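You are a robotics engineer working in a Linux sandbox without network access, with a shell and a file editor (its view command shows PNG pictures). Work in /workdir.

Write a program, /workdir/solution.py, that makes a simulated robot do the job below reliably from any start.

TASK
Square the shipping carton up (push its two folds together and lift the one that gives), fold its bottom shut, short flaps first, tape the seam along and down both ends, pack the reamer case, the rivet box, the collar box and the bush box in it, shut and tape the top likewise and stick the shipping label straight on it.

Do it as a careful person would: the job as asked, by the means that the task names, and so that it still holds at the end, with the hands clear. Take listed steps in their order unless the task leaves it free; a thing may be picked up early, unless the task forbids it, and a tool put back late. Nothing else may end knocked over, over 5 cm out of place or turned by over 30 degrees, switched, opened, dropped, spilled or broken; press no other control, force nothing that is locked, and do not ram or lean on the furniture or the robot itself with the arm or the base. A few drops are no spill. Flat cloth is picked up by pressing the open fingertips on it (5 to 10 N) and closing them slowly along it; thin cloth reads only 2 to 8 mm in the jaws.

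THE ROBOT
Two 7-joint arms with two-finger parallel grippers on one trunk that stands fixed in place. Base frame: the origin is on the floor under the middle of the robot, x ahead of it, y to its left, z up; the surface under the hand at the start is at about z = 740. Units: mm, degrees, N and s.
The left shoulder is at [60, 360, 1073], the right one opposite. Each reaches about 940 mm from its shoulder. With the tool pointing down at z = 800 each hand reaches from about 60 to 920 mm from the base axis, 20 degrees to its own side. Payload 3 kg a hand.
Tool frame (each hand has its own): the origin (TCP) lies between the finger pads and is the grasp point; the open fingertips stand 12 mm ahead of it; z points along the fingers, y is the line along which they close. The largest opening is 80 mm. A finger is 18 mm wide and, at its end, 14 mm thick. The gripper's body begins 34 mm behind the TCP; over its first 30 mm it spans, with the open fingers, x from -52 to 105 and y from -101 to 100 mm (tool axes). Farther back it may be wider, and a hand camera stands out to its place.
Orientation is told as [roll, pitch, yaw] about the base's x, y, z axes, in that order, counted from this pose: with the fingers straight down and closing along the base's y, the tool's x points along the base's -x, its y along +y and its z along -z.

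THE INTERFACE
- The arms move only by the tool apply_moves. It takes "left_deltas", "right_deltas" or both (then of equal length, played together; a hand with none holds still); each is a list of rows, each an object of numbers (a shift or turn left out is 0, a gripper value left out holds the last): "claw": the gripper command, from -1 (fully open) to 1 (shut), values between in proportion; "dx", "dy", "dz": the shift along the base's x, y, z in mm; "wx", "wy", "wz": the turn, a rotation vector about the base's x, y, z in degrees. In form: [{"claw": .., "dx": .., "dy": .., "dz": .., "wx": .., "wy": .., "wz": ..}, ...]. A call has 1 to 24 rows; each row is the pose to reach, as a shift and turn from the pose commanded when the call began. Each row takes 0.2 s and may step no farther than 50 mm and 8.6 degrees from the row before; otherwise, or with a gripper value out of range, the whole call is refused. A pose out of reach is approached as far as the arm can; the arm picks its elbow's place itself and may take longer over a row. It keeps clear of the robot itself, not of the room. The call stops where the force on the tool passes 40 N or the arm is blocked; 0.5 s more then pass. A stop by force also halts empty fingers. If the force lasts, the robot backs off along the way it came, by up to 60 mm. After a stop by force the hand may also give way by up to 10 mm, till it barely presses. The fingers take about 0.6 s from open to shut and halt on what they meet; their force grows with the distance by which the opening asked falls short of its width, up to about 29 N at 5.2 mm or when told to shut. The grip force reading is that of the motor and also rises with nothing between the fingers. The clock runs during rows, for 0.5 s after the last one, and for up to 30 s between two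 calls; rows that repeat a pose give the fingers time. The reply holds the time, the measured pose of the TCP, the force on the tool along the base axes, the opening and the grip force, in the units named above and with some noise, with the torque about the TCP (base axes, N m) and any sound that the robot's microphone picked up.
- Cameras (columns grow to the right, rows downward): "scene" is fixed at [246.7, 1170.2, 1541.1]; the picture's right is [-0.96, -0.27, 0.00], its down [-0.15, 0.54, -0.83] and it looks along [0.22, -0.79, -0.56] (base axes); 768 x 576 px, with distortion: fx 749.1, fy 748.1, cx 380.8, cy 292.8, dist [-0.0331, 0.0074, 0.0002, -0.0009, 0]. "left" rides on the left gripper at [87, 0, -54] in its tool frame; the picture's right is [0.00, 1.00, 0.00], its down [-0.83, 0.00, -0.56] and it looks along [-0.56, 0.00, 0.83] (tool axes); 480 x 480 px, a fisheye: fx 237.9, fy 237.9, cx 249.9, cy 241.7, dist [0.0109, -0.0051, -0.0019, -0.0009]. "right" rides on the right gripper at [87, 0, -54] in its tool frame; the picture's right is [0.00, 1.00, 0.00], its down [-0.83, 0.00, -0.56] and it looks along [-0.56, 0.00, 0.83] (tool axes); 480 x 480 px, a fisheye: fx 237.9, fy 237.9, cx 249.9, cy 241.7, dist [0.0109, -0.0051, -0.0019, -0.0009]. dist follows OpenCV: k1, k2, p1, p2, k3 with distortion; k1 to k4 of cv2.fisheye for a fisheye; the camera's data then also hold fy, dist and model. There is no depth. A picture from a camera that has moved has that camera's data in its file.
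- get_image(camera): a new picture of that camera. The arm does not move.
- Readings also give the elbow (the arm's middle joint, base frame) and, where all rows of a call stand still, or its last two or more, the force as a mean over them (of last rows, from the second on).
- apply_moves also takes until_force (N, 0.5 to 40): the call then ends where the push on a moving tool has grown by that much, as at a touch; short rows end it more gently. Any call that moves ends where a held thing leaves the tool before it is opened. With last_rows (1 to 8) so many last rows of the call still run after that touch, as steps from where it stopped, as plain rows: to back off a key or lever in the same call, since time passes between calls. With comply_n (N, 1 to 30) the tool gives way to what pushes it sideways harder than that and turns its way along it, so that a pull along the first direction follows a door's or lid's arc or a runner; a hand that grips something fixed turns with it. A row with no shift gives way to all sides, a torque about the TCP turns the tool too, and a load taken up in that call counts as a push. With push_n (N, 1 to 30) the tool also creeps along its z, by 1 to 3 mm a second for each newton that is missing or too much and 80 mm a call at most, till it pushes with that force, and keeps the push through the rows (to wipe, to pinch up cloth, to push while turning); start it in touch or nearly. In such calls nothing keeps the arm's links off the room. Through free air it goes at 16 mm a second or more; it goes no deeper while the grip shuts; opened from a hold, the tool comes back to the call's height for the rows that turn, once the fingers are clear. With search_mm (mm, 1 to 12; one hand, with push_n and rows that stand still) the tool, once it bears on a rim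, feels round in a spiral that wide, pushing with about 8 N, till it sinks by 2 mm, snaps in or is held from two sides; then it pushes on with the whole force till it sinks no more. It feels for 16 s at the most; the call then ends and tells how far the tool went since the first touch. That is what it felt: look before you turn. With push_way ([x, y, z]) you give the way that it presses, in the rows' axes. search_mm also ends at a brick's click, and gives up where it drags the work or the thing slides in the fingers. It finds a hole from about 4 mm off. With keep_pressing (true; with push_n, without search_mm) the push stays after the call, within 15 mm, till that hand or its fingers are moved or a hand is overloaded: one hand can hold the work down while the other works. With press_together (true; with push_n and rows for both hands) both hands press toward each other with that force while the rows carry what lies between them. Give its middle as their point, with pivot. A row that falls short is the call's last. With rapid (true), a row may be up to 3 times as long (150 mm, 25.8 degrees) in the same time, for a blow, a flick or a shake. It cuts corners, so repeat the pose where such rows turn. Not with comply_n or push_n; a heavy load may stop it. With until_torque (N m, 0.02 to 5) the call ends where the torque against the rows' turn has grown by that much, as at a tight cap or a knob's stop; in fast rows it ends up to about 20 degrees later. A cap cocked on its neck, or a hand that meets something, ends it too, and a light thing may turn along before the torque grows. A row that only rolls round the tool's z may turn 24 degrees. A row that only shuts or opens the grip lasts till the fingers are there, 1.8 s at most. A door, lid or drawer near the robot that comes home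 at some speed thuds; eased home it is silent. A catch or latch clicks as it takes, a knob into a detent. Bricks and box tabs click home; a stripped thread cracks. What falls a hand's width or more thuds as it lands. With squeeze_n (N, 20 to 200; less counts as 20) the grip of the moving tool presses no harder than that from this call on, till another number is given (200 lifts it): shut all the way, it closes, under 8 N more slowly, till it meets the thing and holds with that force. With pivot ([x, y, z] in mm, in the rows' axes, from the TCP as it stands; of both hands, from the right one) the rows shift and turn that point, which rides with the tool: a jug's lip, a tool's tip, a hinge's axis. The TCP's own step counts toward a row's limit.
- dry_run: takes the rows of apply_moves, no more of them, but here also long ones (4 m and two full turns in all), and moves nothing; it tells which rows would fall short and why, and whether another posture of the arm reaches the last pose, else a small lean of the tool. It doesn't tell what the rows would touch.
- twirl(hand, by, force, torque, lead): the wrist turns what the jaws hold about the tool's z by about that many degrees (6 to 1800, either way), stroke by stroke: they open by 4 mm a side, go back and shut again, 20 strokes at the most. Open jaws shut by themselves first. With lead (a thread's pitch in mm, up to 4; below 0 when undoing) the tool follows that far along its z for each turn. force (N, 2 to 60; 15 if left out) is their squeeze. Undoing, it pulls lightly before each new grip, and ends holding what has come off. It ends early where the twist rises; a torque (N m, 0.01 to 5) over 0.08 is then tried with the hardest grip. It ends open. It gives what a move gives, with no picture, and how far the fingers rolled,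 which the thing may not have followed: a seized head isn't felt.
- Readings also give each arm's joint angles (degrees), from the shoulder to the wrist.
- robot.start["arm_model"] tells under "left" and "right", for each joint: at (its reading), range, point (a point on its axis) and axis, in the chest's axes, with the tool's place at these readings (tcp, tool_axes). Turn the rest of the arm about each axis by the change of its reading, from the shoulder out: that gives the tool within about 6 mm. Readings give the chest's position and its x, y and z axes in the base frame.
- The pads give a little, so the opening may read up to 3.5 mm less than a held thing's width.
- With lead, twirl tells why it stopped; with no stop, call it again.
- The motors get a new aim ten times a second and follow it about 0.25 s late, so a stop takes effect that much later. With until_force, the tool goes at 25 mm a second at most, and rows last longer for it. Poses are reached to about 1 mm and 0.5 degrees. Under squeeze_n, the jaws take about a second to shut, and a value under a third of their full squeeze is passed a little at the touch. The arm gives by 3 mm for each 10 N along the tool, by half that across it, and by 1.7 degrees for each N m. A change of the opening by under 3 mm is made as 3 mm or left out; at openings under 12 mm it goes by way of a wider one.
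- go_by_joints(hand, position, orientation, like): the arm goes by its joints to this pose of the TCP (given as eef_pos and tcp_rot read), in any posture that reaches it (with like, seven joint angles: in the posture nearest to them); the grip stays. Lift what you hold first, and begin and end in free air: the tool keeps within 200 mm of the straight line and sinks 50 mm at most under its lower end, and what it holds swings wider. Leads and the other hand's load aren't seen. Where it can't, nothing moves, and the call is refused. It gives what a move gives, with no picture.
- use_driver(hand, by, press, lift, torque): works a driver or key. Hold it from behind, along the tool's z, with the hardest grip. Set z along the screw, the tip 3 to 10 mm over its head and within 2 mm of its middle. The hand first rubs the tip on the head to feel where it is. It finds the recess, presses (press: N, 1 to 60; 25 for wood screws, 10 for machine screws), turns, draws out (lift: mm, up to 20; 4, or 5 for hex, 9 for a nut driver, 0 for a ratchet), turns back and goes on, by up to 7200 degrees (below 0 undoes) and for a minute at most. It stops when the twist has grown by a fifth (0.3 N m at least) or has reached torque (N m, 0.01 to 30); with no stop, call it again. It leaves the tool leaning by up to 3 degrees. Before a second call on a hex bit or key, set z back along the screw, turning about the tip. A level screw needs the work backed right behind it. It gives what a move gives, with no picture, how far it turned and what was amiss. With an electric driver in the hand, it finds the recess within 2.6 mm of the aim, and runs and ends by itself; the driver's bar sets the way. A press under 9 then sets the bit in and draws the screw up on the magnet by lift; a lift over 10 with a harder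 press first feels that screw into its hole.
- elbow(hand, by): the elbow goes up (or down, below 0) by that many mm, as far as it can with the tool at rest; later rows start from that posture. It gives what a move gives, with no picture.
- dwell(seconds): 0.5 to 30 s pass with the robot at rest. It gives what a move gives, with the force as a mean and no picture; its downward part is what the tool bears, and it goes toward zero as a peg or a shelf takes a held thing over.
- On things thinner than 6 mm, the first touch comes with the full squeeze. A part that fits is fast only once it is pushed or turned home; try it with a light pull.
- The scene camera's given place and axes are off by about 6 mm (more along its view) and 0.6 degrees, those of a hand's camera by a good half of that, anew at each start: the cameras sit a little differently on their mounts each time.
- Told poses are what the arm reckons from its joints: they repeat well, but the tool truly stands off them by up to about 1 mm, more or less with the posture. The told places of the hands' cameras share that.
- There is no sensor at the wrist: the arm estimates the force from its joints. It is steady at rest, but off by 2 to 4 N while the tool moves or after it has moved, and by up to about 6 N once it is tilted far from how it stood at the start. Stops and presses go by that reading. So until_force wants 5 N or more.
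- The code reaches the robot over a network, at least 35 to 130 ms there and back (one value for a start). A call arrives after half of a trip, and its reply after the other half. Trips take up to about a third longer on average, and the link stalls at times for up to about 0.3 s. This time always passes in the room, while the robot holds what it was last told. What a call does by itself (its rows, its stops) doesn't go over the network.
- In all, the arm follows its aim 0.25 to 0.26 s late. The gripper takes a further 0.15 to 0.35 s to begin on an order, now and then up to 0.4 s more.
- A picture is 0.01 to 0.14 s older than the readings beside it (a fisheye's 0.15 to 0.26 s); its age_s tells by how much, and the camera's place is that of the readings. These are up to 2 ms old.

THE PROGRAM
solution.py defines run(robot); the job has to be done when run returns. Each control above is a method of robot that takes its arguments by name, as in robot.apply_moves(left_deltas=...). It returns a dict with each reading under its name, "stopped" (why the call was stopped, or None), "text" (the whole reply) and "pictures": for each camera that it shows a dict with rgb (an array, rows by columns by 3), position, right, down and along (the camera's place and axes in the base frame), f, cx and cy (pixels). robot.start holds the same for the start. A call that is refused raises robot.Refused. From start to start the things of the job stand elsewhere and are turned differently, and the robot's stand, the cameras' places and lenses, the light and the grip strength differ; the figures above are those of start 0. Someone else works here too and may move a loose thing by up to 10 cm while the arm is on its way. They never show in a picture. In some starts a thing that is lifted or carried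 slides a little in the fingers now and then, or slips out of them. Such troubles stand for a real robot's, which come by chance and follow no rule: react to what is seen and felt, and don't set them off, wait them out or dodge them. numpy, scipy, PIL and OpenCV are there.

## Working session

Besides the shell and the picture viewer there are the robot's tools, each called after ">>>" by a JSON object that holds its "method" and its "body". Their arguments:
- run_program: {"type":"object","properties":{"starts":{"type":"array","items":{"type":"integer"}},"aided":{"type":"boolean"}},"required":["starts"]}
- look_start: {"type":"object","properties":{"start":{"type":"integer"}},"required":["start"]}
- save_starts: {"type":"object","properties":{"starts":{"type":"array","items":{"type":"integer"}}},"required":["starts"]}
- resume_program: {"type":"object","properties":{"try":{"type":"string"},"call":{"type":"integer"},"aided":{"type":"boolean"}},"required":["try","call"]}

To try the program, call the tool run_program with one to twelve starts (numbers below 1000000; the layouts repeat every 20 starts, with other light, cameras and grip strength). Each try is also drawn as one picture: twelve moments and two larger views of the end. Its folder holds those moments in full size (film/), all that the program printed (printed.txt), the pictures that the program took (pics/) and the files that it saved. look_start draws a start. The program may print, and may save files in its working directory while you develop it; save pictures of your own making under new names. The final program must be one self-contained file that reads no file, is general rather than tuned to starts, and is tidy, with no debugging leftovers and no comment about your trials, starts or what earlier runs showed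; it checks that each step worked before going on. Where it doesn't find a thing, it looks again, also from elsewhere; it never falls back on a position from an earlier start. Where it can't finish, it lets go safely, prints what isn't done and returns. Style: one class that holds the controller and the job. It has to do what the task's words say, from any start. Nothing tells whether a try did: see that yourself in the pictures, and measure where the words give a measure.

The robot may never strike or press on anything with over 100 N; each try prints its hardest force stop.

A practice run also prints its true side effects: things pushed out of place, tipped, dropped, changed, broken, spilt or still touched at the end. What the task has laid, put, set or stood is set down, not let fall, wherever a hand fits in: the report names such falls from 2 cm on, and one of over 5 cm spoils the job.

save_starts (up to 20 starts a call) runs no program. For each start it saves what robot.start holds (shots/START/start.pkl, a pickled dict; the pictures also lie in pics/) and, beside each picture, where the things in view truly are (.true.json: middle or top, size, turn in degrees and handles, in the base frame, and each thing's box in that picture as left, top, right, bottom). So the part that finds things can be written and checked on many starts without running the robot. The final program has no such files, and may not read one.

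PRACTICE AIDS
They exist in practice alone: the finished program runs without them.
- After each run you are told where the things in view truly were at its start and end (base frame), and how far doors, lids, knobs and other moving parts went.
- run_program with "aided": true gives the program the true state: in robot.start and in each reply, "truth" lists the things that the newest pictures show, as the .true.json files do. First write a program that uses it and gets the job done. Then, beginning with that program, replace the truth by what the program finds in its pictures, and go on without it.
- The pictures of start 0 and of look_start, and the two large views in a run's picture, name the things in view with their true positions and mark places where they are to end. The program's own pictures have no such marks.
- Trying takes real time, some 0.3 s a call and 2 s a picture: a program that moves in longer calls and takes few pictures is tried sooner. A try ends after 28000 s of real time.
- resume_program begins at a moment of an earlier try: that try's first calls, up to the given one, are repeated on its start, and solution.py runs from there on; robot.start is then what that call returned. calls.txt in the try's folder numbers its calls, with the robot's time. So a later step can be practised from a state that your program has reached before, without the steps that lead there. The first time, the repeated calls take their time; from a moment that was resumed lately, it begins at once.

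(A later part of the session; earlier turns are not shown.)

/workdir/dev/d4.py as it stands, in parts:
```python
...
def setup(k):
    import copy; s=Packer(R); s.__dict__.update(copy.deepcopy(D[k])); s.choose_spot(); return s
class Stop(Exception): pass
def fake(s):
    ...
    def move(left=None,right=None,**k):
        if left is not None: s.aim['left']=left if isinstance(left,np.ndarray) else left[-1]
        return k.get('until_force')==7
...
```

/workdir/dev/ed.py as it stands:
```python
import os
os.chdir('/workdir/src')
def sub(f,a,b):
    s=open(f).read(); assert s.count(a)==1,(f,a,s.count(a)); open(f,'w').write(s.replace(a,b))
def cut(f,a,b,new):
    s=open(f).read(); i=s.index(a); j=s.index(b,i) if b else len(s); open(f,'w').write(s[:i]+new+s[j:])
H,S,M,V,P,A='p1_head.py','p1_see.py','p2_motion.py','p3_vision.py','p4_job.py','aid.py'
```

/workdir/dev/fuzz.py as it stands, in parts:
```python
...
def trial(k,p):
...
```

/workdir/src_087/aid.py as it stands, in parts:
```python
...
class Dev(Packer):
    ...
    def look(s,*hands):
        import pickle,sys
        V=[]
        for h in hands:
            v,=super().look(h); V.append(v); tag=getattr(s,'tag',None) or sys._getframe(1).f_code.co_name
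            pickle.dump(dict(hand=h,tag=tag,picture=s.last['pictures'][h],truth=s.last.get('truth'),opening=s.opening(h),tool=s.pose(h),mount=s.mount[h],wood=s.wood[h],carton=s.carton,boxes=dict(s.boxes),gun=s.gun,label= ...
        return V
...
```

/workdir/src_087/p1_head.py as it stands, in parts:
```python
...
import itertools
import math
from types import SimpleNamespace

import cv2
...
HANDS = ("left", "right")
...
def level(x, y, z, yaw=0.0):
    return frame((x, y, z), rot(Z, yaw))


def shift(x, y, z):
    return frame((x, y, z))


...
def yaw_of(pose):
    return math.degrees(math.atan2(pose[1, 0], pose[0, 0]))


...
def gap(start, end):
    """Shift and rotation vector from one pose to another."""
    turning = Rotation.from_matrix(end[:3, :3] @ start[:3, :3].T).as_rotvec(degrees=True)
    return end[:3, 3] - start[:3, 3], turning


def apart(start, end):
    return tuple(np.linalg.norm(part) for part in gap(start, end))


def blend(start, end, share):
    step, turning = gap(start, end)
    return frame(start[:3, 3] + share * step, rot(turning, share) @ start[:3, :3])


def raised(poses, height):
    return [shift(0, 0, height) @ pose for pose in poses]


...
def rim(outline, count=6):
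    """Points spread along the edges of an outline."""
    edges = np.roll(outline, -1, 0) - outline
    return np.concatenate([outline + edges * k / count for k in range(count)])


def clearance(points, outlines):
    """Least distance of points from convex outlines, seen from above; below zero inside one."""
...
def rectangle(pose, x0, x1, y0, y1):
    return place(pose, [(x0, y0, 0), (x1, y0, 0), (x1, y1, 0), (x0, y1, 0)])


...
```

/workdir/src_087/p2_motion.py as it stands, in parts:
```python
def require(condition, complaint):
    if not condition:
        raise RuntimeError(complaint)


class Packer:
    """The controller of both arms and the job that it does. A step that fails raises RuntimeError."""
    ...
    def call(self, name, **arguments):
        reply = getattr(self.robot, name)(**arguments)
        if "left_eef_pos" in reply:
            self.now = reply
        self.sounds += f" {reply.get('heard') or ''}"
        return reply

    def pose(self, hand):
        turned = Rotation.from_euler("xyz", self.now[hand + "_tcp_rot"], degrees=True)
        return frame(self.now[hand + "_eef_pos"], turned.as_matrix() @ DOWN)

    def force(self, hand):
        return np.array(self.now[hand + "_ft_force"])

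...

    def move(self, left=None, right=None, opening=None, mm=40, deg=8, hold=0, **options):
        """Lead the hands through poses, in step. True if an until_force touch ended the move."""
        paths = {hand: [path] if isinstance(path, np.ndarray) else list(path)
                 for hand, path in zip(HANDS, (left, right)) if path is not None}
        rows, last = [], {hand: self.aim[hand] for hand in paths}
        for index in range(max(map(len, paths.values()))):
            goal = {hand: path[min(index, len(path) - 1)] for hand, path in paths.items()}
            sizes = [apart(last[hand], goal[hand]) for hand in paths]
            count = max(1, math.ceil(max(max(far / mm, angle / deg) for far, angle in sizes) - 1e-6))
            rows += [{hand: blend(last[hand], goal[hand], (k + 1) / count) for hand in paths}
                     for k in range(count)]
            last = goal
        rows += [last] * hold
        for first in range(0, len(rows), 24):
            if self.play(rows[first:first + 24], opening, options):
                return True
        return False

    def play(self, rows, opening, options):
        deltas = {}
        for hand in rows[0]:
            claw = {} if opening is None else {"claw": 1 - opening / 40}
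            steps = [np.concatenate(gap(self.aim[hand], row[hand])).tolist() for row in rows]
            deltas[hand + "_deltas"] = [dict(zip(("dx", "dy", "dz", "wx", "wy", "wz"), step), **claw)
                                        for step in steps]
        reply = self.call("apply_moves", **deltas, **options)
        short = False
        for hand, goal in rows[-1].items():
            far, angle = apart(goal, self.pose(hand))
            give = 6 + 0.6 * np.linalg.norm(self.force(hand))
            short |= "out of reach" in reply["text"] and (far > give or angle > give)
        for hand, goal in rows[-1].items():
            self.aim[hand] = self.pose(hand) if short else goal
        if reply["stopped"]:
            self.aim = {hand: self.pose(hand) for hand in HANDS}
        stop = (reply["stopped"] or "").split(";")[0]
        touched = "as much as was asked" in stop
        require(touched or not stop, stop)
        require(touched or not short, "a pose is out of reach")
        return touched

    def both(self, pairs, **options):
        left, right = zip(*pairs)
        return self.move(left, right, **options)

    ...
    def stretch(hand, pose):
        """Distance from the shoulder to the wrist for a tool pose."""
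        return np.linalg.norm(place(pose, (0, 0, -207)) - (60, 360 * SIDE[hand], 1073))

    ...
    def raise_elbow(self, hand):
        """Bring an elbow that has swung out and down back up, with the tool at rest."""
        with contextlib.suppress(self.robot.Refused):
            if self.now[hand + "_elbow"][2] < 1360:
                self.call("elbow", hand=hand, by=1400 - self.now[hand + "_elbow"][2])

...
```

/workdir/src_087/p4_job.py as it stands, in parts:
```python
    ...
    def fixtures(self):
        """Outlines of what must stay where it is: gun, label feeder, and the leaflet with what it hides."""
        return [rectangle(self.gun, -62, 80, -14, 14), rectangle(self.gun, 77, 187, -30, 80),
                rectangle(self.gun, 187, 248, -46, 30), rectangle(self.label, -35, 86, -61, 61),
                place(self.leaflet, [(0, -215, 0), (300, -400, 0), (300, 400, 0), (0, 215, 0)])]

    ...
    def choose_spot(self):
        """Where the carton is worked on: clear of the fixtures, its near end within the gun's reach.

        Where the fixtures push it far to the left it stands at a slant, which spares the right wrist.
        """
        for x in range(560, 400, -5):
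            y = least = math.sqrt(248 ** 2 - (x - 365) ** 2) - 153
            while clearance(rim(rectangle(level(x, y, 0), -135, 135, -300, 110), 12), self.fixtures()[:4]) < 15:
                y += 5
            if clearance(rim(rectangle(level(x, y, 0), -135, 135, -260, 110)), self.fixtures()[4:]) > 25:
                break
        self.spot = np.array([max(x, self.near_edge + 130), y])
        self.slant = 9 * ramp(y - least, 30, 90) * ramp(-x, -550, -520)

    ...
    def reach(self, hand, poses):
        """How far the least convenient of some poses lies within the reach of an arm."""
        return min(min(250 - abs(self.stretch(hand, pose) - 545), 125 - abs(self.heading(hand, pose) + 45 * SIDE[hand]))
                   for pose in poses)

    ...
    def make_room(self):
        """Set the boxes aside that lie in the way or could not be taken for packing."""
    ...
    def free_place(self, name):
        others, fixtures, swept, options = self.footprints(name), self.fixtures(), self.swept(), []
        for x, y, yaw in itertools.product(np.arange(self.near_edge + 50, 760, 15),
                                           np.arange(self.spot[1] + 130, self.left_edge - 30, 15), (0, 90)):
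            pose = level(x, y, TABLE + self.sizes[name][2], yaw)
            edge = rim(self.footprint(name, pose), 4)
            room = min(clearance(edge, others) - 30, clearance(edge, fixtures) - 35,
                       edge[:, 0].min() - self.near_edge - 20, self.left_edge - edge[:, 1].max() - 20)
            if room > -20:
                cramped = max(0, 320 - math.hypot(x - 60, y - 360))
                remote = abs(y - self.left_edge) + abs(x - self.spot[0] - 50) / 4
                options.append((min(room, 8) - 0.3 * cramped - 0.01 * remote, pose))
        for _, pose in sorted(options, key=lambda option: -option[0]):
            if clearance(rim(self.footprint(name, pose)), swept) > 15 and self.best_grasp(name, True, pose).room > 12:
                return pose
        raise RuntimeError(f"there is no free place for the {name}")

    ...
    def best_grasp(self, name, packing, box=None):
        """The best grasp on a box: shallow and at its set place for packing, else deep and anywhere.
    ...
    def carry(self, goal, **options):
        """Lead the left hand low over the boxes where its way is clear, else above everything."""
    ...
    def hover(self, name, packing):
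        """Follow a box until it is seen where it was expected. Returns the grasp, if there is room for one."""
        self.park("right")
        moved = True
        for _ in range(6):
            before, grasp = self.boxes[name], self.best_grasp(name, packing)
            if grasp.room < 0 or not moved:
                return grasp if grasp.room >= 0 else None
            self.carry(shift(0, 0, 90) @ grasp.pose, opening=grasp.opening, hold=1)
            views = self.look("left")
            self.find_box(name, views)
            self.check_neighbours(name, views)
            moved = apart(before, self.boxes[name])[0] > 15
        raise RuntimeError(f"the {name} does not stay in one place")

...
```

```bash
cd /workdir; grep -n "STEP fold" runs/088_start200/log.txt; awk '/STEP spread/,0' runs/088_start200/log.txt | sed 's/M\[[^]]*\]//g; s/  */ /g; s/\[ /[/g' | cut -c1-260 | head -45; echo; awk '/STEP fold/,0' runs/086_start100/log.txt | sed 's/M\[[^]]*\]//g; s/  */ /g; s/\[ /[/g' | cut -c1-260 | head -8
```

```text
121:STEP fold #117
STEP spread #109
#110 t=229.8 stand_by L [481 485 1060] [0 0 -90] F[0 -2 2] o60 Q[-5 -18 -11 140 -4 58 -103] R [479 -195 1060] [0 0 90] F[2 -1 1] o60 Q[27 -16 -5 138 -2 58 -67] 
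#111 t=231.3 go_by_joints L [480 485 1060] [0 0 -90] F[1 -3 2] o60 Q[-5 -18 -11 140 -4 58 -103] 
#112 t=233.9 spread L [561 203 996] [0 -35 -89] F[1 -2 -1] o60 Q[14 1 -5 132 47 51 -112] R [564 91 997] [0 -35 91] F[3 1 1] o60 Q[35 19 3 110 47 38 -88] 
#113 t=239.3 spread L [560 276 934] [0 -35 -89] F[2 -2 5] o60 Q[9 7 -8 134 50 51 -125] R [564 17 934] [0 -35 91] F[3 2 8] o60 Q[29 19 4 119 55 35 -102] 
#114 t=241.3 spread L [559 312 1015] [0 -35 -89] F[2 -3 0] o60 Q[6 -2 -11 131 41 60 -118] R [564 -19 1015] [0 -35 91] F[2 1 2] o60 Q[27 9 2 121 48 43 -96] 
#115 t=243.7 find_carton L [687 272 1067] [0 -18 -135] F[3 -2 1] o60 Q[9 23 -6 86 16 84 -136] R [438 22 1066] [0 -18 45] F[2 0 1] o60 Q[31 -9 14 136 4 35 -2] 
 CARTON [563.2 147. ] yaw 0.8 moved 1 flaps [-48 -50 0 0] shear 2 fit 0.47; err [0.7 1. ] Bb=-50 fbf=-50 lbf=0 ltf=0 lw=88 rbf=0 rtf=0
STEP fold #117
#118 t=248.7 stand_by L [480 485 1060] [0 0 -90] F[1 0 2] o60 Q[-1 -19 -15 140 -6 58 -102] R [480 -195 1060] [0 0 90] F[-1 1 0] o60 Q[29 -16 -8 138 -2 58 -66] 
#119 t=249.7 go_by_joints L [480 485 1060] [0 0 -90] F[0 -3 2] o60 Q[-4 -18 -12 140 -4 58 -103] 
#120 t=253.6 fold_short_flaps L [381 143 1063] [0 -30 -89] F[1 -1 1] o80 Q[22 -34 3 157 38 50 -88] R [738 143 1062] [0 -29 91] F[2 1 2] o80 Q[30 63 6 27 20 75 -62] right hand out of reach, approached as far as the arm can: row 11 (row 11: the arm is stretched;
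MISHAP a pose is out of reach 
#121 PIC scene Bb=-49.5 Bw=91.6 carton [564.0, 223.0, 866.0] yaw -179.0 tilt 90 fbf=-49.5 lbf=0.0 ltf=0.0 lw=88.4 rbf=0.0 rtf=0.0 rw=88.4
#124 t=255.0 let_go L [381 143 1063] [0 -30 -89] F[1 -1 1] o80 Q[22 -34 3 157 38 50 -88] R [738 143 1062] [0 -29 91] F[2 1 2] o80 Q[30 63 6 27 20 75 -62] 
#125 t=256.2 let_go L [381 143 1063] [0 -30 -89] F[1 -1 1] o80 Q[22 -34 3 157 38 50 -88] 
#126 t=257.0 let_go L [381 143 1063] [0 -30 -89] F[1 -1 1] o80 Q[22 -34 3 157 38 50 -88] 
#127 t=259.0 let_go R [738 143 1062] [0 -29 91] F[2 1 2] o80 Q[30 63 6 27 20 75 -62] 
#128 t=259.8 let_go R [738 143 1062] [0 -29 91] F[2 1 2] o80 Q[30 63 6 27 20 75 -62] 
#129 t=262.4 let_go L [480 485 1060] [0 0 -50] F[2 -1 3] o80 Q[-12 -18 -5 140 -2 58 -66] 
#130 t=263.4 go_by_joints L [480 485 1060] [0 0 -50] F[1 -2 1] o80 Q[-6 -18 -10 140 -4 58 -63] 
#131 t=266.9 let_go R [480 -196 1060] [0 0 50] F[2 0 0] o80 Q[29 -16 -8 138 -2 58 -27] 
#132 t=268.4 go_by_joints R [480 -195 1060] [0 0 50] F[2 0 1] o80 Q[9 -16 12 138 4 58 -32] 
#133 t=272.0 find_carton L [688 272 1066] [0 -18 -135] F[2 -2 0] o80 Q[5 23 -2 87 14 83 -135] R [438 23 1067] [0 -18 45] F[0 1 0] o80 Q[18 -10 28 135 8 36 -5] 
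 CARTON [563.3 147. ] yaw 0.6 moved 0 flaps [-48 -50 2 0] shear 2 fit 0.47; err [0.8 1. ] Bb=-50 fbf=-50 lbf=0 ltf=0 lw=88 rbf=0 rtf=0
#136 t=276.9 stand_by L [479 485 1060] [0 0 -90] F[3 -1 3] o80 Q[-5 -18 -11 140 -4 58 -104] R [480 -195 1060] [0 0 90] F[2 3 2] o80 Q[14 -16 7 138 2 58 -70] 
#137 t=277.7 go_by_joints L [480 485 1060] [0 0 -90] F[3 -1 3] o80 Q[-5 -18 -11 140 -4 58 -104] 
#138 t=281.1 fold_short_flaps L [381 143 1062] [0 -30 -89] F[2 -2 0] o80 Q[23 -34 2 157 38 49 -88] R [739 142 1062] [0 -29 91] F[2 2 3] o80 Q[26 63 17 28 10 74 -60] right hand out of reach, approached as far as the arm can: row 11 (row 11: the arm is stretched
MISHAP a pose is out of reach 
#139 PIC scene Bb=-49.5 Bw=91.6 carton [564.0, 223.0, 866.0] yaw -179.0 tilt 90 fbf=-49.5 lbf=0.0 ltf=0.0 lw=88.4 rbf=0.0 rtf=0.0 rw=88.4
#142 t=282.5 let_go L [381 143 1062] [0 -30 -89] F[2 -2 0] o80 Q[23 -34 2 157 38 49 -88] R [739 142 1062] [0 -29 91] F[2 2 2] o80 Q[26 63 17 28 10 74 -60] 
#143 t=283.9 let_go L [381 143 1062] [0 -30 -89] F[2 -2 0] o80 Q[23 -34 2 157 38 49 -88] 
#144 t=284.7 let_go L [381 143 1062] [0 -30 -89] F[2 -2 0] o80 Q[23 -34 2 157 38 49 -88] 
#145 t=285.9 let_go R [739 142 1062] [0 -29 91] F[2 2 2] o80 Q[26 63 17 28 10 74 -60] 
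#146 t=286.7 let_go R [739 142 1062] [0 -29 91] F[2 2 2] o80 Q[26 63 17 28 10 74 -60] 
#147 t=289.3 let_go L [480 485 1060] [0 0 -50] F[1 0 2] o80 Q[-11 -18 -6 139 -2 59 -65] 
#148 t=290.5 go_by_joints L [480 485 1061] [0 0 -50] F[2 0 2] o80 Q[-6 -18 -10 140 -4 58 -64] 
#149 t=294.0 let_go R [478 -194 1060] [0 0 50] F[1 2 0] o80 Q[7 -16 14 138 5 58 -32] 
#150 t=294.9 go_by_joints R [480 -195 1060] [0 0 50] F[1 1 0] o80 Q[7 -16 14 138 5 58 -32] 
#151 t=298.4 find_carton L [687 272 1067] [0 -18 -135] F[2 -1 0] o80 Q[6 23 -2 87 14 83 -135] R [439 23 1066] [0 -18 45] F[2 1 0] o80 Q[16 -10 29 135 8 36 -6] 
 CARTON [562.8 147.9] yaw 0.1 moved 1 flaps [-48 -52 0 0] shear 2 fit 0.46; err [0.3 1.9] Bb=-50 fbf=-50 lbf=0 ltf=0 lw=88 rbf=0 rtf=0
#154 t=303.2 stand_by L [480 486 1060] [0 0 -90] F[2 -1 1] o80 Q[-5 -18 -11 140 -4 58 -103] R [481 -195 1060] [0 0 90] F[1 2 0] o80 Q[12 -16 8 137 3 58 -71] 
#155 t=304.1 go_by_joints L [480 485 1060] [0 0 -90] F[3 -1 1] o80 Q[-5 -18 -11 140 -4 59 -103] 
#156 t=307.2 fold_short_flaps L [381 146 1063] [0 -30 -90] F[2 -1 1] o80 Q[23 -35 2 158 38 50 -88] R [738 143 1062] [0 -29 90] F[2 1 0] o80 Q[26 61 16 32 12 72 -60] right hand out of reach, approached as far as the arm can: row 11 (row 11: the arm is stretched
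MISHAP a pose is out of reach 

STEP fold #93
#94 t=216.5 stand_by L [480 485 1060] [0 0 -90] F[1 0 0] o60 Q[-1 -19 -15 140 -6 58 -102] R [479 -195 1060] [0 0 90] F[-2 0 -1] o60 Q[29 -16 -8 138 -2 58 -67] 
#95 t=220.2 fold_short_flaps L [386 147 988] [0 -30 -91] F[-1 1 1] o80 Q[31 -25 -4 161 44 38 -98] R [734 142 988] [0 -30 89] F[-2 0 -2] o80 Q[32 55 1 52 28 59 -68] 
#96 t=225.7 fold_short_flaps L [447 145 922] [1 -30 -91] F[-2 -1 6] o80 Q[33 -4 -8 151 56 33 -114] R [674 143 924] [0 -30 89] F[2 1 7] o80 Q[33 46 4 77 32 42 -74] 
#97 t=227.5 fold_short_flaps L [447 145 922] [1 -30 -91] F[-2 -1 5] o80 Q[33 -4 -8 151 56 33 -114] R [674 143 924] [0 -30 89] F[2 1 7] o80 Q[33 46 4 77 32 42 -74] 
#98 t=229.2 fold_short_flaps L [432 146 1028] [0 -30 -91] F[-1 2 3] o80 Q[28 -21 -6 152 38 44 -95] R [688 143 1028] [0 -30 89] F[-2 0 -1] o80 Q[32 42 3 70 28 54 -68] 
#99 t=231.5 fold_long_flaps L [563 313 963] [0 -55 -91] F[-2 3 1] o80 Q[20 13 -32 127 62 77 -140] 
#100 t=233.2 fold_long_flaps L [563 291 943] [0 -55 -91] F[-2 2 2] o80 Q[20 14 -29 128 65 74 -141] R [559 111 985] [0 -10 89] F[-1 0 1] o80 Q[46 25 -4 99 12 50 -54] 
```

```bash
cd /workdir; grep -h "out of reach" runs/08[5-8]*/log.txt | grep -v MISHAP | sed 's/.*\(left hand out\|right hand out\|left hand fell\)/\1/' | cut -c1-300 | sed 's/[0-9]\+/N/g' | sort | uniq -c; grep -l "out of reach" runs/08[5-8]*/log.txt; grep -h "#120" runs/088_start200/log.txt; sed -n 80,120p dev/fuzz.py
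```

```text
      1 left hand out of reach, approached as far as the arm can: row N
      1 left hand out of reach, approached as far as the arm can: row N (row N: joint N at its end (N is at the shoulder); short by N.N mm and N.N degrees)
      1 right hand out of reach, approached as far as the arm can: row N
      1 right hand out of reach, approached as far as the arm can: row N (row N: joint N, N at its end (N is at the shoulder); short by N.N mm and N.N degrees)
      6 right hand out of reach, approached as far as the arm can: row N (row N: the arm is stretched; short by N.N mm and N.N degrees)
runs/085_start107/log.txt
runs/086_start101/log.txt
runs/086_start114/log.txt
runs/086_start119/log.txt
runs/088_start200/log.txt
#120 t=253.6 fold_short_flaps L [ 381  143 1063] [  0 -30 -89] F[ 1 -1  1] M[0.07, 0.07, -0.07] o80 Q[ 22 -34   3 157  38  50 -88] R [ 738  143 1062] [  0 -29  91] F[2 1 2] M[-0.24, 0.06, 0.01] o80 Q[ 30  63   6  27  20  75 -62]  right hand out of reach, approached as far as the arm can: row 11 (row 11: the arm is stretched; short by 11.0 mm and 1.0 degrees)
    n=int(sys.argv[1]); seen=set(); done=0
    for i in range(n):
        random.seed(i); np.random.seed(i)
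        try: c,o=trial(i%20,0 if i==0 else random.choice([.03,.08,.15])); done+=o[-1].startswith('The carton'); i or print(c,o); seen|={l for l in o if 'Error' in l}
        except Exception:
            t=traceback.format_exc()
            if t[-120:] not in seen: seen.add(t[-120:]); print(i,t[-900:])
    print('done',done,'of',n,[x for x in seen if x.startswith('Trouble')])
    def lines(c):
        yield from(l for _,_,l in c.co_lines() if l and l!=c.co_firstlineno)
        for k in c.co_consts:
            if hasattr(k,'co_lines'): yield from lines(k)
    L=src.split('\n'); a=next(i for i,l in enumerate(L) if l.startswith('class Packer'))
    cls=next(k for k in code.co_consts if getattr(k,'co_name','')=='Packer')
    for l in sorted({l for k in cls.co_consts if hasattr(k,'co_lines') for l in lines(k)}-hit): print('not run',l,L[l-1].strip()[:90])
```

```bash
cd /workdir; grep -h -B2 -A1 "out of reach" runs/085_start107/log.txt runs/086_start101/log.txt runs/086_start114/log.txt runs/086_start119/log.txt | sed 's/M\[[^]]*\]//g; s/  */ /g; s/\[ /[/g' | cut -c1-420
cat > dev/reach.py <<'E'
import sys; sys.argv=['x','1']
from fuzz import *
import fuzz,collections
res=collections.defaultdict(lambda:[0,1e9,None,None]); per={}
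op=Packer.play
def play(s,rows,*a):
    f=sys._getframe(1)
    while f.f_code.co_name in('call','play','move','one','both','grip','travel','look','pic','release','carry'): f=f.f_back
    for r in rows:
        for h,p in r.items():
            st=s.stretch(h,p); e=res[f.f_code.co_name,h]
            if st>e[0]: e[0]=st; e[2]=K
            if st<e[1]: e[1]=st; e[3]=K
            if st>770: per.setdefault((K,f.f_code.co_name,h),[]).append(st)
    return op(s,rows,*a)
Packer.play=play
for K in range(20):
    random.seed(0); fuzz.trial(K,0)
for k,e in res.items(): print(k,round(e[0]),e[2],round(e[1]),e[3])
for k,v in per.items(): print(k,round(max(v)))
E
cd dev; time python3 reach.py
```

```text
#67 PIC scene carton [501.0, -80.0, 742.0] yaw -90.0 tilt 0 ftf=0.0 lbf=0.0 ltf=0.0 lw=2.0
#70 t=121.2 let_go L [710 265 776] [0 0 0] F[0 1 1] o29 Q[0 44 9 100 -10 37 14] R [420 -540 1100] [0 0 0] F[1 -2 0] o80 Q[-15 -27 -10 141 -5 66 -22] 
#71 t=122.1 raise_elbow L [710 266 776] [0 0 0] F[0 1 1] o29 Q[2 44 6 100 -7 36 12] left hand out of reach, approached as far as the arm can: row 1
#72 t=125.1 let_go L [710 265 1000] [0 0 0] F[-1 0 0] o29 Q[1 23 8 98 -4 60 10] 
--
#328 t=718.5 run_tape R [299 141 1080] [89 65 6] F[0 -2 -10] o22g42 Q[-49 21 105 143 123 47 -4] heard: snap
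#329 t=720.7 run_tape L [469 330 977] [0 -50 -82] F[-1 -1 -1] o80 Q[26 -12 -39 150 53 58 -131] R [496 7 1080] [88 80 6] F[1 0 -10] o22g42 Q[-53 28 80 132 85 58 30] 
#330 t=722.4 raise_elbow R [496 7 1080] [88 80 6] F[0 -1 -8] o22g42 Q[-20 8 42 132 97 76 30] right hand out of reach, approached as far as the arm can: row 1
#332 t=724.2 return_gun R [516 9 949] [90 80 8] F[-1 1 -10] o22g42 Q[-14 31 36 125 90 70 17] 
--
#54 t=102.7 pick L [576 225 771] [5 0 -102] F[1 0 2] o56g27 Q[-34 42 43 126 -63 30 -44] 
#55 t=103.8 pick L [576 226 816] [5 0 -102] F[1 -1 -1] o56g27 Q[-40 37 51 129 -57 33 -48] 
#56 t=107.6 set_down L [333 304 804] [0 0 -90] F[2 0 0] o56g27 Q[-83 -4 107 174 40 7 -105] left hand out of reach, approached as far as the arm can: row 8 (row 8: joint 4 at its end (1 is at the shoulder); short by 17.0 mm and 0.0 degrees)
MISHAP a pose is out of reach 
#57 PIC scene fbf=0.0 ftf=0.0 lbf=0.0 ltf=0.0 lw=2.0
--
#53 t=128.1 go_by_joints L [480 381 1060] [0 0 -90] F[1 1 1] o52 Q[0 -21 -2 143 -1 58 -92] 
#54 t=131.1 tip_over L [517 177 845] [45 -35 -119] F[3 0 0] o52 Q[34 15 -19 144 120 45 -199] R [519 -130 846] [-44 -36 120] F[-2 0 -1] o52 Q[163 -21 -143 139 123 30 -209] 
#55 t=131.9 tip_over L [516 166 845] [45 -35 -119] F[3 2 0] o52 Q[35 16 -18 144 121 44 -199] R [519 -130 846] [-44 -36 120] F[-1 0 -2] o52 Q[163 -21 -143 139 123 29 -209] right hand out of reach, approached as far as the arm can: row 1 (row 1: joint 1, 7 at its end (1 is at the shoulder); short by 11.0 mm and 1.0 degrees)
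MISHAP a pose is out of reach 
#56 PIC scene Bb=0.0 Bt=0.0 Bw=88.1 carton [518.0, 21.0, 742.0] yaw -90.0 tilt 0 fbf=0.0 lbf=0.0 ltf=0.3 lw=91.9 rbf=0.2 rtf=0.1 rw=91.9
('look_over', 'left') 608 0 401 0
('look_over', 'right') 682 0 482 0
('stand_by', 'left') 736 5 455 1
('stand_by', 'right') 604 0 364 18
('park', 'right') 497 1 346 14
('hover', 'left') 777 0 306 3
('pick', 'left') 784 0 306 3
('set_down', 'left') 786 1 279 14
('slide_flat', 'left') 774 1 281 14
('slide_flat', 'right') 647 11 332 14
('square', 'left') 577 6 430 17
('square', 'right') 625 0 442 17
('find_carton', 'left') 737 5 394 1
('find_carton', 'right') 690 0 319 17
('tip_over', 'left') 683 5 307 1
('tip_over', 'right') 723 0 349 17
('swing_round', 'right') 786 0 479 5
('spread', 'left') 548 5 395 1
('spread', 'right') 612 0 441 14
('fold_short_flaps', 'left') 472 5 274 1
('fold_short_flaps', 'right') 810 0 484 5
('fold_long_flaps', 'left') 532 5 294 1
('fold_long_flaps', 'right') 738 0 425 14
('hover_gun', 'right') 555 5 337 17
('grasp_gun', 'right') 535 5 315 18
('tape', 'right') 570 5 324 3
('feel_roller', 'right') 676 0 442 14
('run_tape', 'left') 567 5 335 1
('run_tape', 'right') 722 0 275 14
('return_gun', 'right') 570 5 324 3
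('release_gun', 'right') 507 5 316 18
('bring_over', 'left') 705 5 315 14
('pack', 'left') 645 5 455 1
('take_label', 'right') 745 5 393 3
('lay_label', 'right') 636 5 391 17
('lay_label', 'left') 697 5 463 2
('press_label', 'left') 668 5 449 1
(0, 'hover', 'left') 777
(0, 'pick', 'left') 784
(0, 'set_down', 'left') 777
(0, 'swing_round', 'right') 786
(0, 'fold_short_flaps', 'right') 810
(1, 'set_down', 'left') 786
(1, 'slide_flat', 'left') 774
(1, 'fold_short_flaps', 'right') 789
(8, 'fold_short_flaps', 'right') 770Exception ignored in: <function _removeHandlerRef at 0x7f51fabdba60>
Traceback (most recent call last):
  File "/workdir/dev/fuzz.py", line 9, in line
AttributeError: 'NoneType' object has no attribute 'DISABLE'

real	1m36.099s
user	1m35.510s
sys	0m0.155s
```

```bash
cd /workdir; grep -h "out of reach, " runs/*/log.txt | grep -v MISHAP | sed 's/.*\] *\(.*out of reach\)/\1/; s/^.*\(left hand out\|right hand out\)/\1/' | cut -c1-260 | sed 's/[0-9]\+/N/g' | sort | uniq -c | sort -rn | head -30; grep -h "short by" runs/*/log.txt | grep -o "short by [0-9.]* mm and [0-9.]*" | awk '{print $3,$6}' | sort -n | tr '\n' ';'; cat dev/d4.py
```

```text
     14 right hand out of reach, approached as far as the arm can: row N (row N: joint N, N at its end (N is at the shoulder); short by N.N mm and N.N degrees)
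     11 left hand out of reach, approached as far as the arm can: row N (row N: joint N at its end (N is at the shoulder); short by N.N mm and N.N degrees)
     10 left hand out of reach, approached as far as the arm can: row N (row N: the arm would meet the other arm; short by N.N mm and N.N degrees)
      7 right hand out of reach, approached as far as the arm can: row N
      6 right hand out of reach, approached as far as the arm can: row N (row N: the arm would meet the robot's body; short by N.N mm and N.N degrees)
      6 right hand out of reach, approached as far as the arm can: row N (row N: the arm would meet the other arm; short by N.N mm and N.N degrees)
      6 right hand out of reach, approached as far as the arm can: row N (row N: the arm is stretched; short by N.N mm and N.N degrees)
      4 left hand out of reach, approached as far as the arm can: row N (row N: the arm would meet the robot's body; short by N.N mm and N.N degrees)
      3 right hand out of reach, approached as far as the arm can: row N (row N: joint N, N at its end (N is at the shoulder); short by N.N mm and N.N degrees) stops so far: N, the hardest at N N
      3 left hand out of reach, approached as far as the arm can: row N (row N: joint N, N at its end (N is at the shoulder); short by N.N mm and N.N degrees) stops so far: N, the hardest at N N
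      2 right hand out of reach, approached as far as the arm can: row N (row N: joint N at its end (N is at the shoulder); short by N.N mm and N.N degrees)
      2 left hand out of reach, approached as far as the arm can: row N (row N: the arm is stretched; short by N.N mm and N.N degrees)
      2 left hand out of reach, approached as far as the arm can: row N
      1 right hand out of reach, approached as far as the arm can: row N stops so far: N
      1 left hand out of reach, approached as far as the arm can: row N (row N: joint N, N at its end (N is at the shoulder); short by N.N mm and N.N degrees)
      1 left hand out of reach, approached as far as the arm can: row N (row N: joint N at its end (N is at the shoulder); short by N.N mm and N.N degrees) stops so far: N, the hardest at N N
3.0 0.0;3.0 1.0;3.0 1.0;3.0 1.0;3.0 1.0;3.0 1.0;3.0 2.0;4.0 0.0;4.0 0.0;4.0 0.0;4.0 0.0;4.0 0.0;4.0 0.0;4.0 1.0;4.0 3.0;5.0 0.0;5.0 0.0;6.0 0.0;6.0 2.0;7.0 0.0;8.0 1.0;8.0 1.0;8.0 1.0;8.0 1.0;8.0 1.0;9.0 0.0;9.0 0.0;9.0 0.0;10.0 0.0;10.0 0.0;10.0 1.0;10.0 3.0;11.0 1.0;11.0 1.0;11.0 1.0;11.0 1.0;12.0 1.0;12.0 6.0;13.0 0.0;13.0 0.0;13.0 0.0;13.0 5.0;14.0 0.0;14.0 0.0;14.0 1.0;14.0 1.0;14.0 1.0;15.0 0.0;16.0 0.0;17.0 0.0;17.0 0.0;17.0 2.0;17.0 2.0;19.0 0.0;19.0 1.0;19.0 2.0;19.0 6.0;19.0 6.0;21.0 1.0;22.0 7.0;23.0 1.0;24.0 1.0;24.0 1.0;30.0 0.0;31.0 1.0;33.0 1.0;37.0 0.0;40.0 0.0;42.0 0.0;45.0 6.0;from off import *
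D=pickle.load(open('scenes.pkl','rb'))
class R:
    start={h+k:v for h in HANDS for k,v in (('_eef_pos',[400,0,1000]),('_tcp_rot',[0,0,0]))}
def setup(k):
    import copy; s=Packer(R); s.__dict__.update(copy.deepcopy(D[k])); s.choose_spot(); return s
class Stop(Exception): pass
def fake(s):
    s.aim['left']=s.aside('left'); s.H=[]
    def travel(left=None,right=None,height=0,**k):
        if left is not None: s.aim['left']=left; s.H.append(round(height))
    def move(left=None,right=None,**k):
        if left is not None: s.aim['left']=left if isinstance(left,np.ndarray) else left[-1]
        return k.get('until_force')==7
    s.travel,s.move=travel,move; s.look=lambda *a:[]; s.find_box=lambda *a,**k:None; s.stand_by=s.check_neighbours=lambda *a,**k:None
    s.opening=lambda h:s.w
    op=s.pick
    def pick(n,g): s.w=g.span; s.out.append(f'{n[:3]} {g.room:.0f}'); return op(n,g)
    s.pick=pick; s.grip=lambda *a:s.w; s.out=[]
    def drag(h,n,p,f): s.out.append(f"DRAG {n[:3]} {p[0][:2,3].round()}->{p[-1][:2,3].round()}")
    s.drag=drag
if __name__=='__main__':
  for k in range(20):
    s=setup(k); t=time.time(); fake(s)
    try: s.make_room()
    except Trouble as e: s.out.append(str(e))
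    print(k,s.out,'| pack room',[round(s.best_grasp(n,True).room) for n in s.boxes],[h for h in s.H if h>900 and h!=1060],f'{time.time()-t:.1f}s')
```

```bash
cd /workdir/dev; cat > e1.py <<'E'
from ed import *
sub(H,"import math\n","import math\nimport re\n")
sub(H,'''def raised(poses''','''def rows_between(starts, goals, mm, deg):
    """Rows of poses, by hand, that lead to the goals in even steps of at most mm and deg."""
    sizes = [apart(starts[hand], goal) for hand, goal in goals.items()]
    count = max(1, math.ceil(max(max(far / mm, angle / deg) for far, angle in sizes) - 1e-6))
    return [{hand: blend(starts[hand], goal, (k + 1) / count) for hand, goal in goals.items()} for k in range(count)]


def raised(poses''')
cut(M,"    def move(self","    def both(self",'''    def move(self, left=None, right=None, opening=None, mm=40, deg=8, hold=0, **options):
        """Lead the hands through poses, in step. True if an until_force touch ended the move.

        A pose on the way may be missed by a little where it lies at the end of an arm's reach.
        """
        paths = {hand: [path] if isinstance(path, np.ndarray) else list(path)
                 for hand, path in zip(HANDS, (left, right)) if path is not None}
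        rows = []
        for index in range(max(map(len, paths.values()))):
            goals = {hand: path[min(index, len(path) - 1)] for hand, path in paths.items()}
            rows += rows_between(rows[-1] if rows else self.aim, goals, mm, deg)
        rows += rows[-1:] * hold
        for _ in range(20):
            rows[:1] = rows_between(self.aim, rows[0], 49, 8.5)
            played = self.play(rows[:24], opening, options)
            if not played:
                return True
            reached, rows = rows[played - 1], rows[played:]
            for hand, goal in reached.items():
                far, angle = apart(goal, self.aim[hand])
                give = 8 + 0.6 * np.linalg.norm(self.force(hand))
                require(far < give + 15 * bool(rows) and angle < give, "a pose is out of reach")
            if not rows:
                return False
        raise RuntimeError("a path is out of reach")

    def play(self, rows, opening, options):
        """Send rows to the arms. Returns how many of them ran, or None after an until_force touch."""
        deltas = {}
        for hand in rows[0]:
            claw = {} if opening is None else {"claw": 1 - opening / 40}
            steps = [np.concatenate(gap(self.aim[hand], row[hand])).tolist() for row in rows]
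            deltas[hand + "_deltas"] = [dict(zip(("dx", "dy", "dz", "wx", "wy", "wz"), step), **claw)
                                        for step in steps]
        reply = self.call("apply_moves", **deltas, **options)
        if reply["stopped"]:
            self.aim = {hand: self.pose(hand) for hand in HANDS}
            reason = reply["stopped"].split(";")[0]
            require("as much as was asked" in reason, reason)
            return None
        short = dict(re.findall(r"(left|right) hand out of reach\\D*(\\d+)", reply["text"]))
        played = min(map(int, short.values()), default=len(rows))
        self.aim.update({hand: self.pose(hand) if hand in short else goal for hand, goal in rows[played - 1].items()})
        return played

''')
sub(P,'''        """Where the carton is worked on: clear of the fixtures, its near end within the gun's reach.
''','''        """Where the carton is worked on: clear of the fixtures, both its ends within the right arm's reach.
''')
sub(P,'''            if clearance(rim(rectangle(level(x, y, 0), -135, 135, -260, 110)), self.fixtures()[4:]) > 25:
                break''','''            off_leaflet = clearance(rim(rectangle(level(x, y, 0), -135, 135, -260, 110)), self.fixtures()[4:])
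            if off_leaflet > 25 and math.hypot(x + 120, y + 257) < 765:
                break''')
E
python3 e1.py; sed -i 's/except Trouble/except RuntimeError/' d4.py; cat > d5.py <<'E'
from d4 import *
for k in range(20):
    s=setup(k); fake(s); b=dict(s.boxes)
    try: s.make_room()
    except RuntimeError as e: s.out.append(str(e))
    print(k,s.spot.round(),round(s.slant),s.out,'| pack room',[round(s.best_grasp(n,True).room) for n in s.boxes],[(n[:3],s.boxes[n][:2,3].round().tolist(),round(math.hypot(s.boxes[n][0,3]-60,s.boxes[n][1,3]-360))) for n in b if b[n] is not s.boxes[n]])
E
python3 d5.py
```

```text
0 [525. 146.] 8 ['col 53', 'rea 11'] | pack room [45, 34, 29, 71] [('col', [598.0, 546.0], 569), ('rea', [748.0, 561.0], 717)]
1 [490. 161.] 9 ['rea 71', 'col 74', 'riv 46'] | pack room [80, 34, 40, 80] [('riv', [693.0, 546.0], 660), ('col', [393.0, 561.0], 389), ('rea', [543.0, 561.0], 523)]
2 [560.  10.] 0 ['rea 42', 'col 19', 'riv 91'] | pack room [20, 18, 71, 20] [('riv', [632.0, 320.0], 573), ('col', [752.0, 410.0], 694), ('rea', [617.0, 410.0], 559)]
3 [525.  46.] 0 ['bus 32', 'rea 24', 'col 10'] | pack room [41, 21, 18, 80] [('col', [468.0, 461.0], 420), ('bus', [573.0, 461.0], 523), ('rea', [708.0, 461.0], 656)]
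4 [540.  48.] 0 ['rea 70', 'bus 60', 'riv 38', 'col 45'] | pack room [80, 40, 20, 80] [('riv', [741.0, 403.0], 682), ('col', [426.0, 313.0], 369), ('bus', [456.0, 403.0], 398), ('rea', [591.0, 403.0], 533)]
5 [560.   0.] 0 ['col 92', 'rea 45', 'riv 92'] | pack room [20, 34, 81, 22] [('riv', [699.0, 265.0], 646), ('col', [609.0, 355.0], 549), ('rea', [759.0, 355.0], 699)]
6 [560.   0.] 0 ['col 24', 'riv 32', 'bus 96', 'rea 28'] | pack room [69, 21, 18, 20] [('riv', [490.0, 400.0], 432), ('col', [610.0, 400.0], 551), ('bus', [715.0, 400.0], 656), ('rea', [385.0, 370.0], 325)]
7 [560.   0.] 0 ['bus 93', 'riv 98', 'rea 39'] | pack room [20, 76, 26, 20] [('riv', [726.0, 355.0], 666), ('bus', [606.0, 355.0], 546), ('rea', [711.0, 265.0], 658)]
8 [515. 109.] 5 ['bus 36', 'rea 33', 'riv 64'] | pack room [32, 21, 20, 80] [('riv', [352.0, 494.0], 321), ('bus', [577.0, 509.0], 538), ('rea', [712.0, 509.0], 669)]
9 [560.   0.] 0 ['col 45', 'rea 80'] | pack room [68, 31, 9, 28] [('col', [651.0, 400.0], 592), ('rea', [756.0, 370.0], 696)]
10 [555.  41.] 0 ['col 55'] | pack room [33, 34, 61, 74] [('col', [677.0, 501.0], 633)]
11 [560.   0.] 0 ['rea 57', 'bus 40'] | pack room [76, 13, 20, 80] [('bus', [744.0, 400.0], 685), ('rea', [609.0, 415.0], 552)]
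12 [560.   0.] 0 ['riv 46', 'col 69'] | pack room [69, 24, 6, 63] [('riv', [606.0, 355.0], 546), ('col', [726.0, 355.0], 666)]
13 [505.  52.] 0 ['col 41', 'bus 66', 'rea 62', 'riv 11'] | pack room [20, 21, 18, 20] [('riv', [682.0, 377.0], 622), ('col', [562.0, 452.0], 510), ('bus', [457.0, 452.0], 407), ('rea', [712.0, 467.0], 661)]
14 [475.  69.] 0 ['rea 38', 'bus 43', 'col 23', 'riv 11'] | pack room [20, 34, 20, 80] [('riv', [333.0, 304.0], 279), ('col', [678.0, 409.0], 620), ('bus', [393.0, 409.0], 337), ('rea', [528.0, 409.0], 471)]
15 [525.  41.] 0 ['riv 49', 'bus 29', 'rea 39'] | pack room [20, 56, 24, 20] [('riv', [577.0, 456.0], 526), ('bus', [682.0, 456.0], 629), ('rea', [577.0, 366.0], 517)]
16 [560.   0.] 0 ['riv 64', 'col 86', 'rea 15'] | pack room [69, 24, 14, 19] [('riv', [606.0, 400.0], 547), ('col', [726.0, 400.0], 667), ('rea', [441.0, 415.0], 385)]
17 [475.  69.] 0 ['col 48', 'bus 33', 'rea 13', 'riv 93'] | pack room [15, 34, 39, 56] [('riv', [648.0, 259.0], 597), ('col', [588.0, 349.0], 528), ('bus', [393.0, 364.0], 333), ('rea', [738.0, 364.0], 678)]
18 [530.  32.] 0 ['bus 27', 'riv 71', 'rea 10'] | pack room [80, 18, 20, 80] [('riv', [697.0, 402.0], 638), ('bus', [577.0, 402.0], 519), ('rea', [442.0, 402.0], 384)]
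19 [520.  41.] 0 ['rea 45'] | pack room [21, 42, 23, 74] [('rea', [629.0, 456.0], 577)]
```

```bash
cd /workdir/dev; python3 - <<'E'
from ed import *
sub(P,"min(room, 8) - 0.3 * cramped - 0.01 * remote","min(room, 8) - cramped - 0.01 * remote")
E
python3 d5.py | grep "^14\|^8 \|^17\|^6 "; python3 - <<'E'
from d4 import *
s=setup(14); print(s.near_edge,s.left_edge,s.leaflet[:2,3],yaw_of(s.leaflet),{n:(b[:2,3].round().tolist(),round(yaw_of(b))) for n,b in s.boxes.items()})
E
```

```text
6 [560.   0.] 0 ['col 24', 'riv 32', 'bus 96', 'rea 28'] | pack room [69, 21, 18, 20] [('riv', [490.0, 400.0], 432), ('col', [610.0, 400.0], 551), ('bus', [715.0, 400.0], 656), ('rea', [385.0, 370.0], 325)]
8 [515. 109.] 5 ['bus 36', 'rea 33', 'riv 64'] | pack room [32, 21, 20, 80] [('riv', [352.0, 494.0], 321), ('bus', [577.0, 509.0], 538), ('rea', [712.0, 509.0], 669)]
14 [475.  69.] 0 ['rea 38', 'bus 43', 'col 23', 'riv 11'] | pack room [20, 34, 20, 80] [('riv', [333.0, 304.0], 279), ('col', [678.0, 409.0], 620), ('bus', [393.0, 409.0], 337), ('rea', [528.0, 409.0], 471)]
17 [475.  69.] 0 ['col 48', 'bus 33', 'rea 13', 'riv 93'] | pack room [15, 34, 39, 56] [('riv', [648.0, 259.0], 597), ('col', [588.0, 349.0], 528), ('bus', [393.0, 364.0], 333), ('rea', [738.0, 364.0], 678)]
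208.0 468.0 [638.4   63.98] -0.928 {'rivet box': ([577.0, 226.0], 78), 'collar box': ([306.0, 158.0], 0), 'bush box': ([324.0, 258.0], -54), 'reamer case': ([455.0, 287.0], 42)}
```

```bash
cd /workdir; sed 's/M\[[^]]*\]//g; s/F\[[^]]*\]//g; s/  */ /g; s/\[ /[/g' runs/086_start114/log.txt | grep "^#" | sed -n 4,56p | cut -c1-110 | grep -v " R \[.*Q.*$" | head -60
```

```text
#14 t=31.3 hover L [458 286 848] [0 0 44] o56 Q[-8 4 18 156 -3 21 56] 
#16 t=34.2 pick L [455 286 796] [0 0 42] o56 Q[-5 14 12 154 -14 12 62] 
#17 t=36.6 pick L [455 286 758] [0 0 42] o56 Q[0 22 6 152 -18 7 66] 
#18 t=38.6 pick L [455 286 758] [0 0 42] o40g26 Q[0 22 6 152 -18 7 66] 
#19 t=39.8 pick L [455 286 802] [0 0 42] o40g27 Q[-6 12 13 155 -12 14 61] 
#20 t=42.2 set_down L [528 410 774] [0 0 0] o40g27 Q[-22 24 13 141 -19 16 8] 
#21 t=44.1 set_down L [528 410 758] [0 0 0] o40g27 Q[-21 27 11 140 -20 14 9] stopped in row 6 (left hand): the
#22 t=45.5 set_down L [528 410 758] [0 0 0] o54 Q[-21 27 11 140 -20 14 9] 
#23 t=46.8 set_down L [527 409 848] [0 0 0] o54 Q[-28 12 20 143 -9 26 1] 
#26 t=52.2 hover L [327 257 858] [0 18 -53] o61 Q[-8 -12 35 166 -2 40 -25] 
#28 t=55.1 pick L [327 257 796] [0 18 -54] o61 Q[-14 6 34 164 -28 29 -7] 
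#29 t=57.1 pick L [327 257 768] [0 18 -54] o61 Q[-13 14 30 161 -41 27 3] 
#30 t=58.9 pick L [327 257 768] [0 18 -54] o45g27 Q[-13 14 30 161 -41 27 3] 
#31 t=60.1 pick L [327 258 813] [0 18 -54] o45g26 Q[-16 1 39 165 -19 31 -14] 
#32 t=62.8 set_down L [393 409 783] [0 18 0] o45g27 Q[-30 14 19 154 -14 32 3] 
#33 t=64.6 set_down L [393 409 768] [0 18 0] o45g27 Q[-31 17 20 153 -18 30 6] 
#34 t=66.2 set_down L [393 409 767] [0 18 0] o59 Q[-31 17 20 153 -19 30 6] 
#35 t=67.6 set_down L [393 409 858] [0 18 0] o59 Q[-33 -2 26 156 -2 44 -6] 
#38 t=72.2 hover L [306 158 860] [0 0 0] o66 Q[-3 -15 51 170 32 23 18] 
#40 t=75.0 pick L [306 156 796] [0 0 1] o66 Q[-8 9 36 166 -42 8 70] 
#41 t=77.0 pick L [306 156 770] [0 0 1] o66 Q[6 16 18 162 -62 5 87] 
#42 t=78.8 pick L [305 157 769] [0 0 1] o50g27 Q[5 16 20 162 -61 6 86] 
#43 t=80.2 pick L [305 157 815] [0 0 1] o50g27 Q[-23 2 60 170 -10 10 47] 
#44 t=84.2 set_down L [677 408 786] [0 0 0] o50g27 Q[-35 43 31 109 -36 38 18] 
#45 t=86.7 set_down L [678 409 770] [0 0 0] o50g27 Q[-34 45 30 108 -36 37 19] 
#46 t=88.3 set_down L [678 409 769] [0 0 0] o64 Q[-34 45 30 108 -36 37 19] 
#47 t=89.7 set_down L [678 409 860] [0 0 0] o64 Q[-39 35 37 110 -30 44 15] 
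#50 t=95.7 hover L [577 224 861] [5 0 -102] o71 Q[-46 33 58 130 -50 36 -53] 
#52 t=98.9 pick L [576 225 796] [5 0 -102] o71 Q[-37 39 47 128 -59 32 -46] 
#53 t=100.9 pick L [576 225 771] [5 0 -102] o71 Q[-34 42 43 126 -63 30 -44] 
#54 t=102.7 pick L [576 225 771] [5 0 -102] o56g27 Q[-34 42 43 126 -63 30 -44] 
#55 t=103.8 pick L [576 226 816] [5 0 -102] o56g27 Q[-40 37 51 129 -57 33 -48] 
#56 t=107.6 set_down L [333 304 804] [0 0 -90] o56g27 Q[-83 -4 107 174 40 7 -105] left hand out of reach, appr
#57 PIC scene fbf=0.0 ftf=0.0 lbf=0.0 ltf=0.0 lw=2.0
#60 t=109.0 let_go L [333 304 804] [0 0 -90] o56g27 Q[-83 -4 107 174 40 7 -105] R [420 -540 1100] [0 0 0] o80 
#61 t=112.0 let_go L [333 304 1000] [0 0 -90] o56g27 Q[-29 -60 43 168 39 70 -110] 
#62 t=114.7 set_down L [576 225 788] [0 0 -102] o56g27 Q[-116 -40 135 126 52 35 -122] 
#63 t=116.5 set_down L [577 225 773] [0 0 -102] o56g27 Q[-118 -42 136 125 54 35 -123] stopped in row 6 (left h
#64 t=117.9 set_down L [577 225 773] [0 0 -102] o70 Q[-118 -42 136 125 54 35 -123] 
#65 t=119.3 set_down L [576 226 861] [0 0 -101] o70 Q[-107 -32 123 128 43 41 -116] 
#66 t=120.7 let_go L [576 226 861] [0 0 -101] o80 Q[-107 -32 123 128 43 41 -116] 
#67 t=122.1 let_go L [576 226 911] [0 0 -101] o80 Q[-100 -27 114 129 35 45 -111] 
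#70 t=127.0 let_go L [480 409 1060] [0 0 -50] o80 Q[-66 -37 54 141 32 66 -82] 
#71 t=129.6 go_by_joints L [480 409 1059] [0 0 -50] o80 Q[-2 -21 -4 143 -2 58 -56] 
```

```bash
cd /workdir/dev; python3 - <<'E'
from ed import *
sub(P,'''            self.carry(shift(0, 0, 90) @ grasp.pose, opening=grasp.opening, hold=1)
            views = self.look("left")''','''            self.carry(shift(0, 0, 90) @ grasp.pose, opening=grasp.opening, hold=1)
            self.raise_elbow("left")
            views = self.look("left")''')
E
cd /workdir; for f in runs/0[5-8]*/log.txt; do grep -B1 "^MISHAP.*\(left the tool\|slipped out\)" $f | grep "^#" | awk -v f=$f '{print $3}' ; done | sort | uniq -c; grep -h "^MISHAP" runs/08[3-6]*/log.txt | sed 's/[0-9]\+/N/g' | cut -c1-90 | sort | uniq -c | sort -rn; ls -d runs/0[5-8]* | wc -l; for f in runs/0[5-8]*/log.txt; do grep -B1 "^MISHAP.*\(left the tool\|slipped out\)" $f | grep "^#" | grep " pack " | sed "s|^|$f |" | cut -c1-100; done
```

```text
      1 lay_gun
      5 pack
     15 pick
      1 return_gun
      1 run_tape
      3 set_down
      6 tape
     11 MISHAP stopped in row N (left hand): the held thing left the tool 
      2 MISHAP the fingers did not close on the bush box 
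      2 MISHAP stopped in row N (right hand): the held thing left the tool 
      2 MISHAP a pose is out of reach 
      1 MISHAP the fingers missed the bush box 
100
runs/078_start42/log.txt #226 t=497.6 pack L [739 412 959] [  0   0 -90] F[ 0 -2  0] M[0.1, 0.0, 0.0
runs/078_start42/log.txt #286 t=606.7 pack L [602 158 958] [ 0  0 -2] F[ 1 -1  0] M[0.11, -0.11, -0.
runs/085_start107/log.txt #323 t=682.0 pack L [679 248 988] [0 0 0] F[ 0  0 -1] M[0.02, 0.04, -0.01]
runs/086_start106/log.txt #248 t=508.8 pack L [713 400 988] [  0   0 -83] F[1 1 1] M[-0.22, 0.09, 0.
runs/086_start119/log.txt #209 t=456.0 pack L [520  54 960] [ 0  6 89] F[2 0 1] M[-0.2, 0.13, 0.11] 
```

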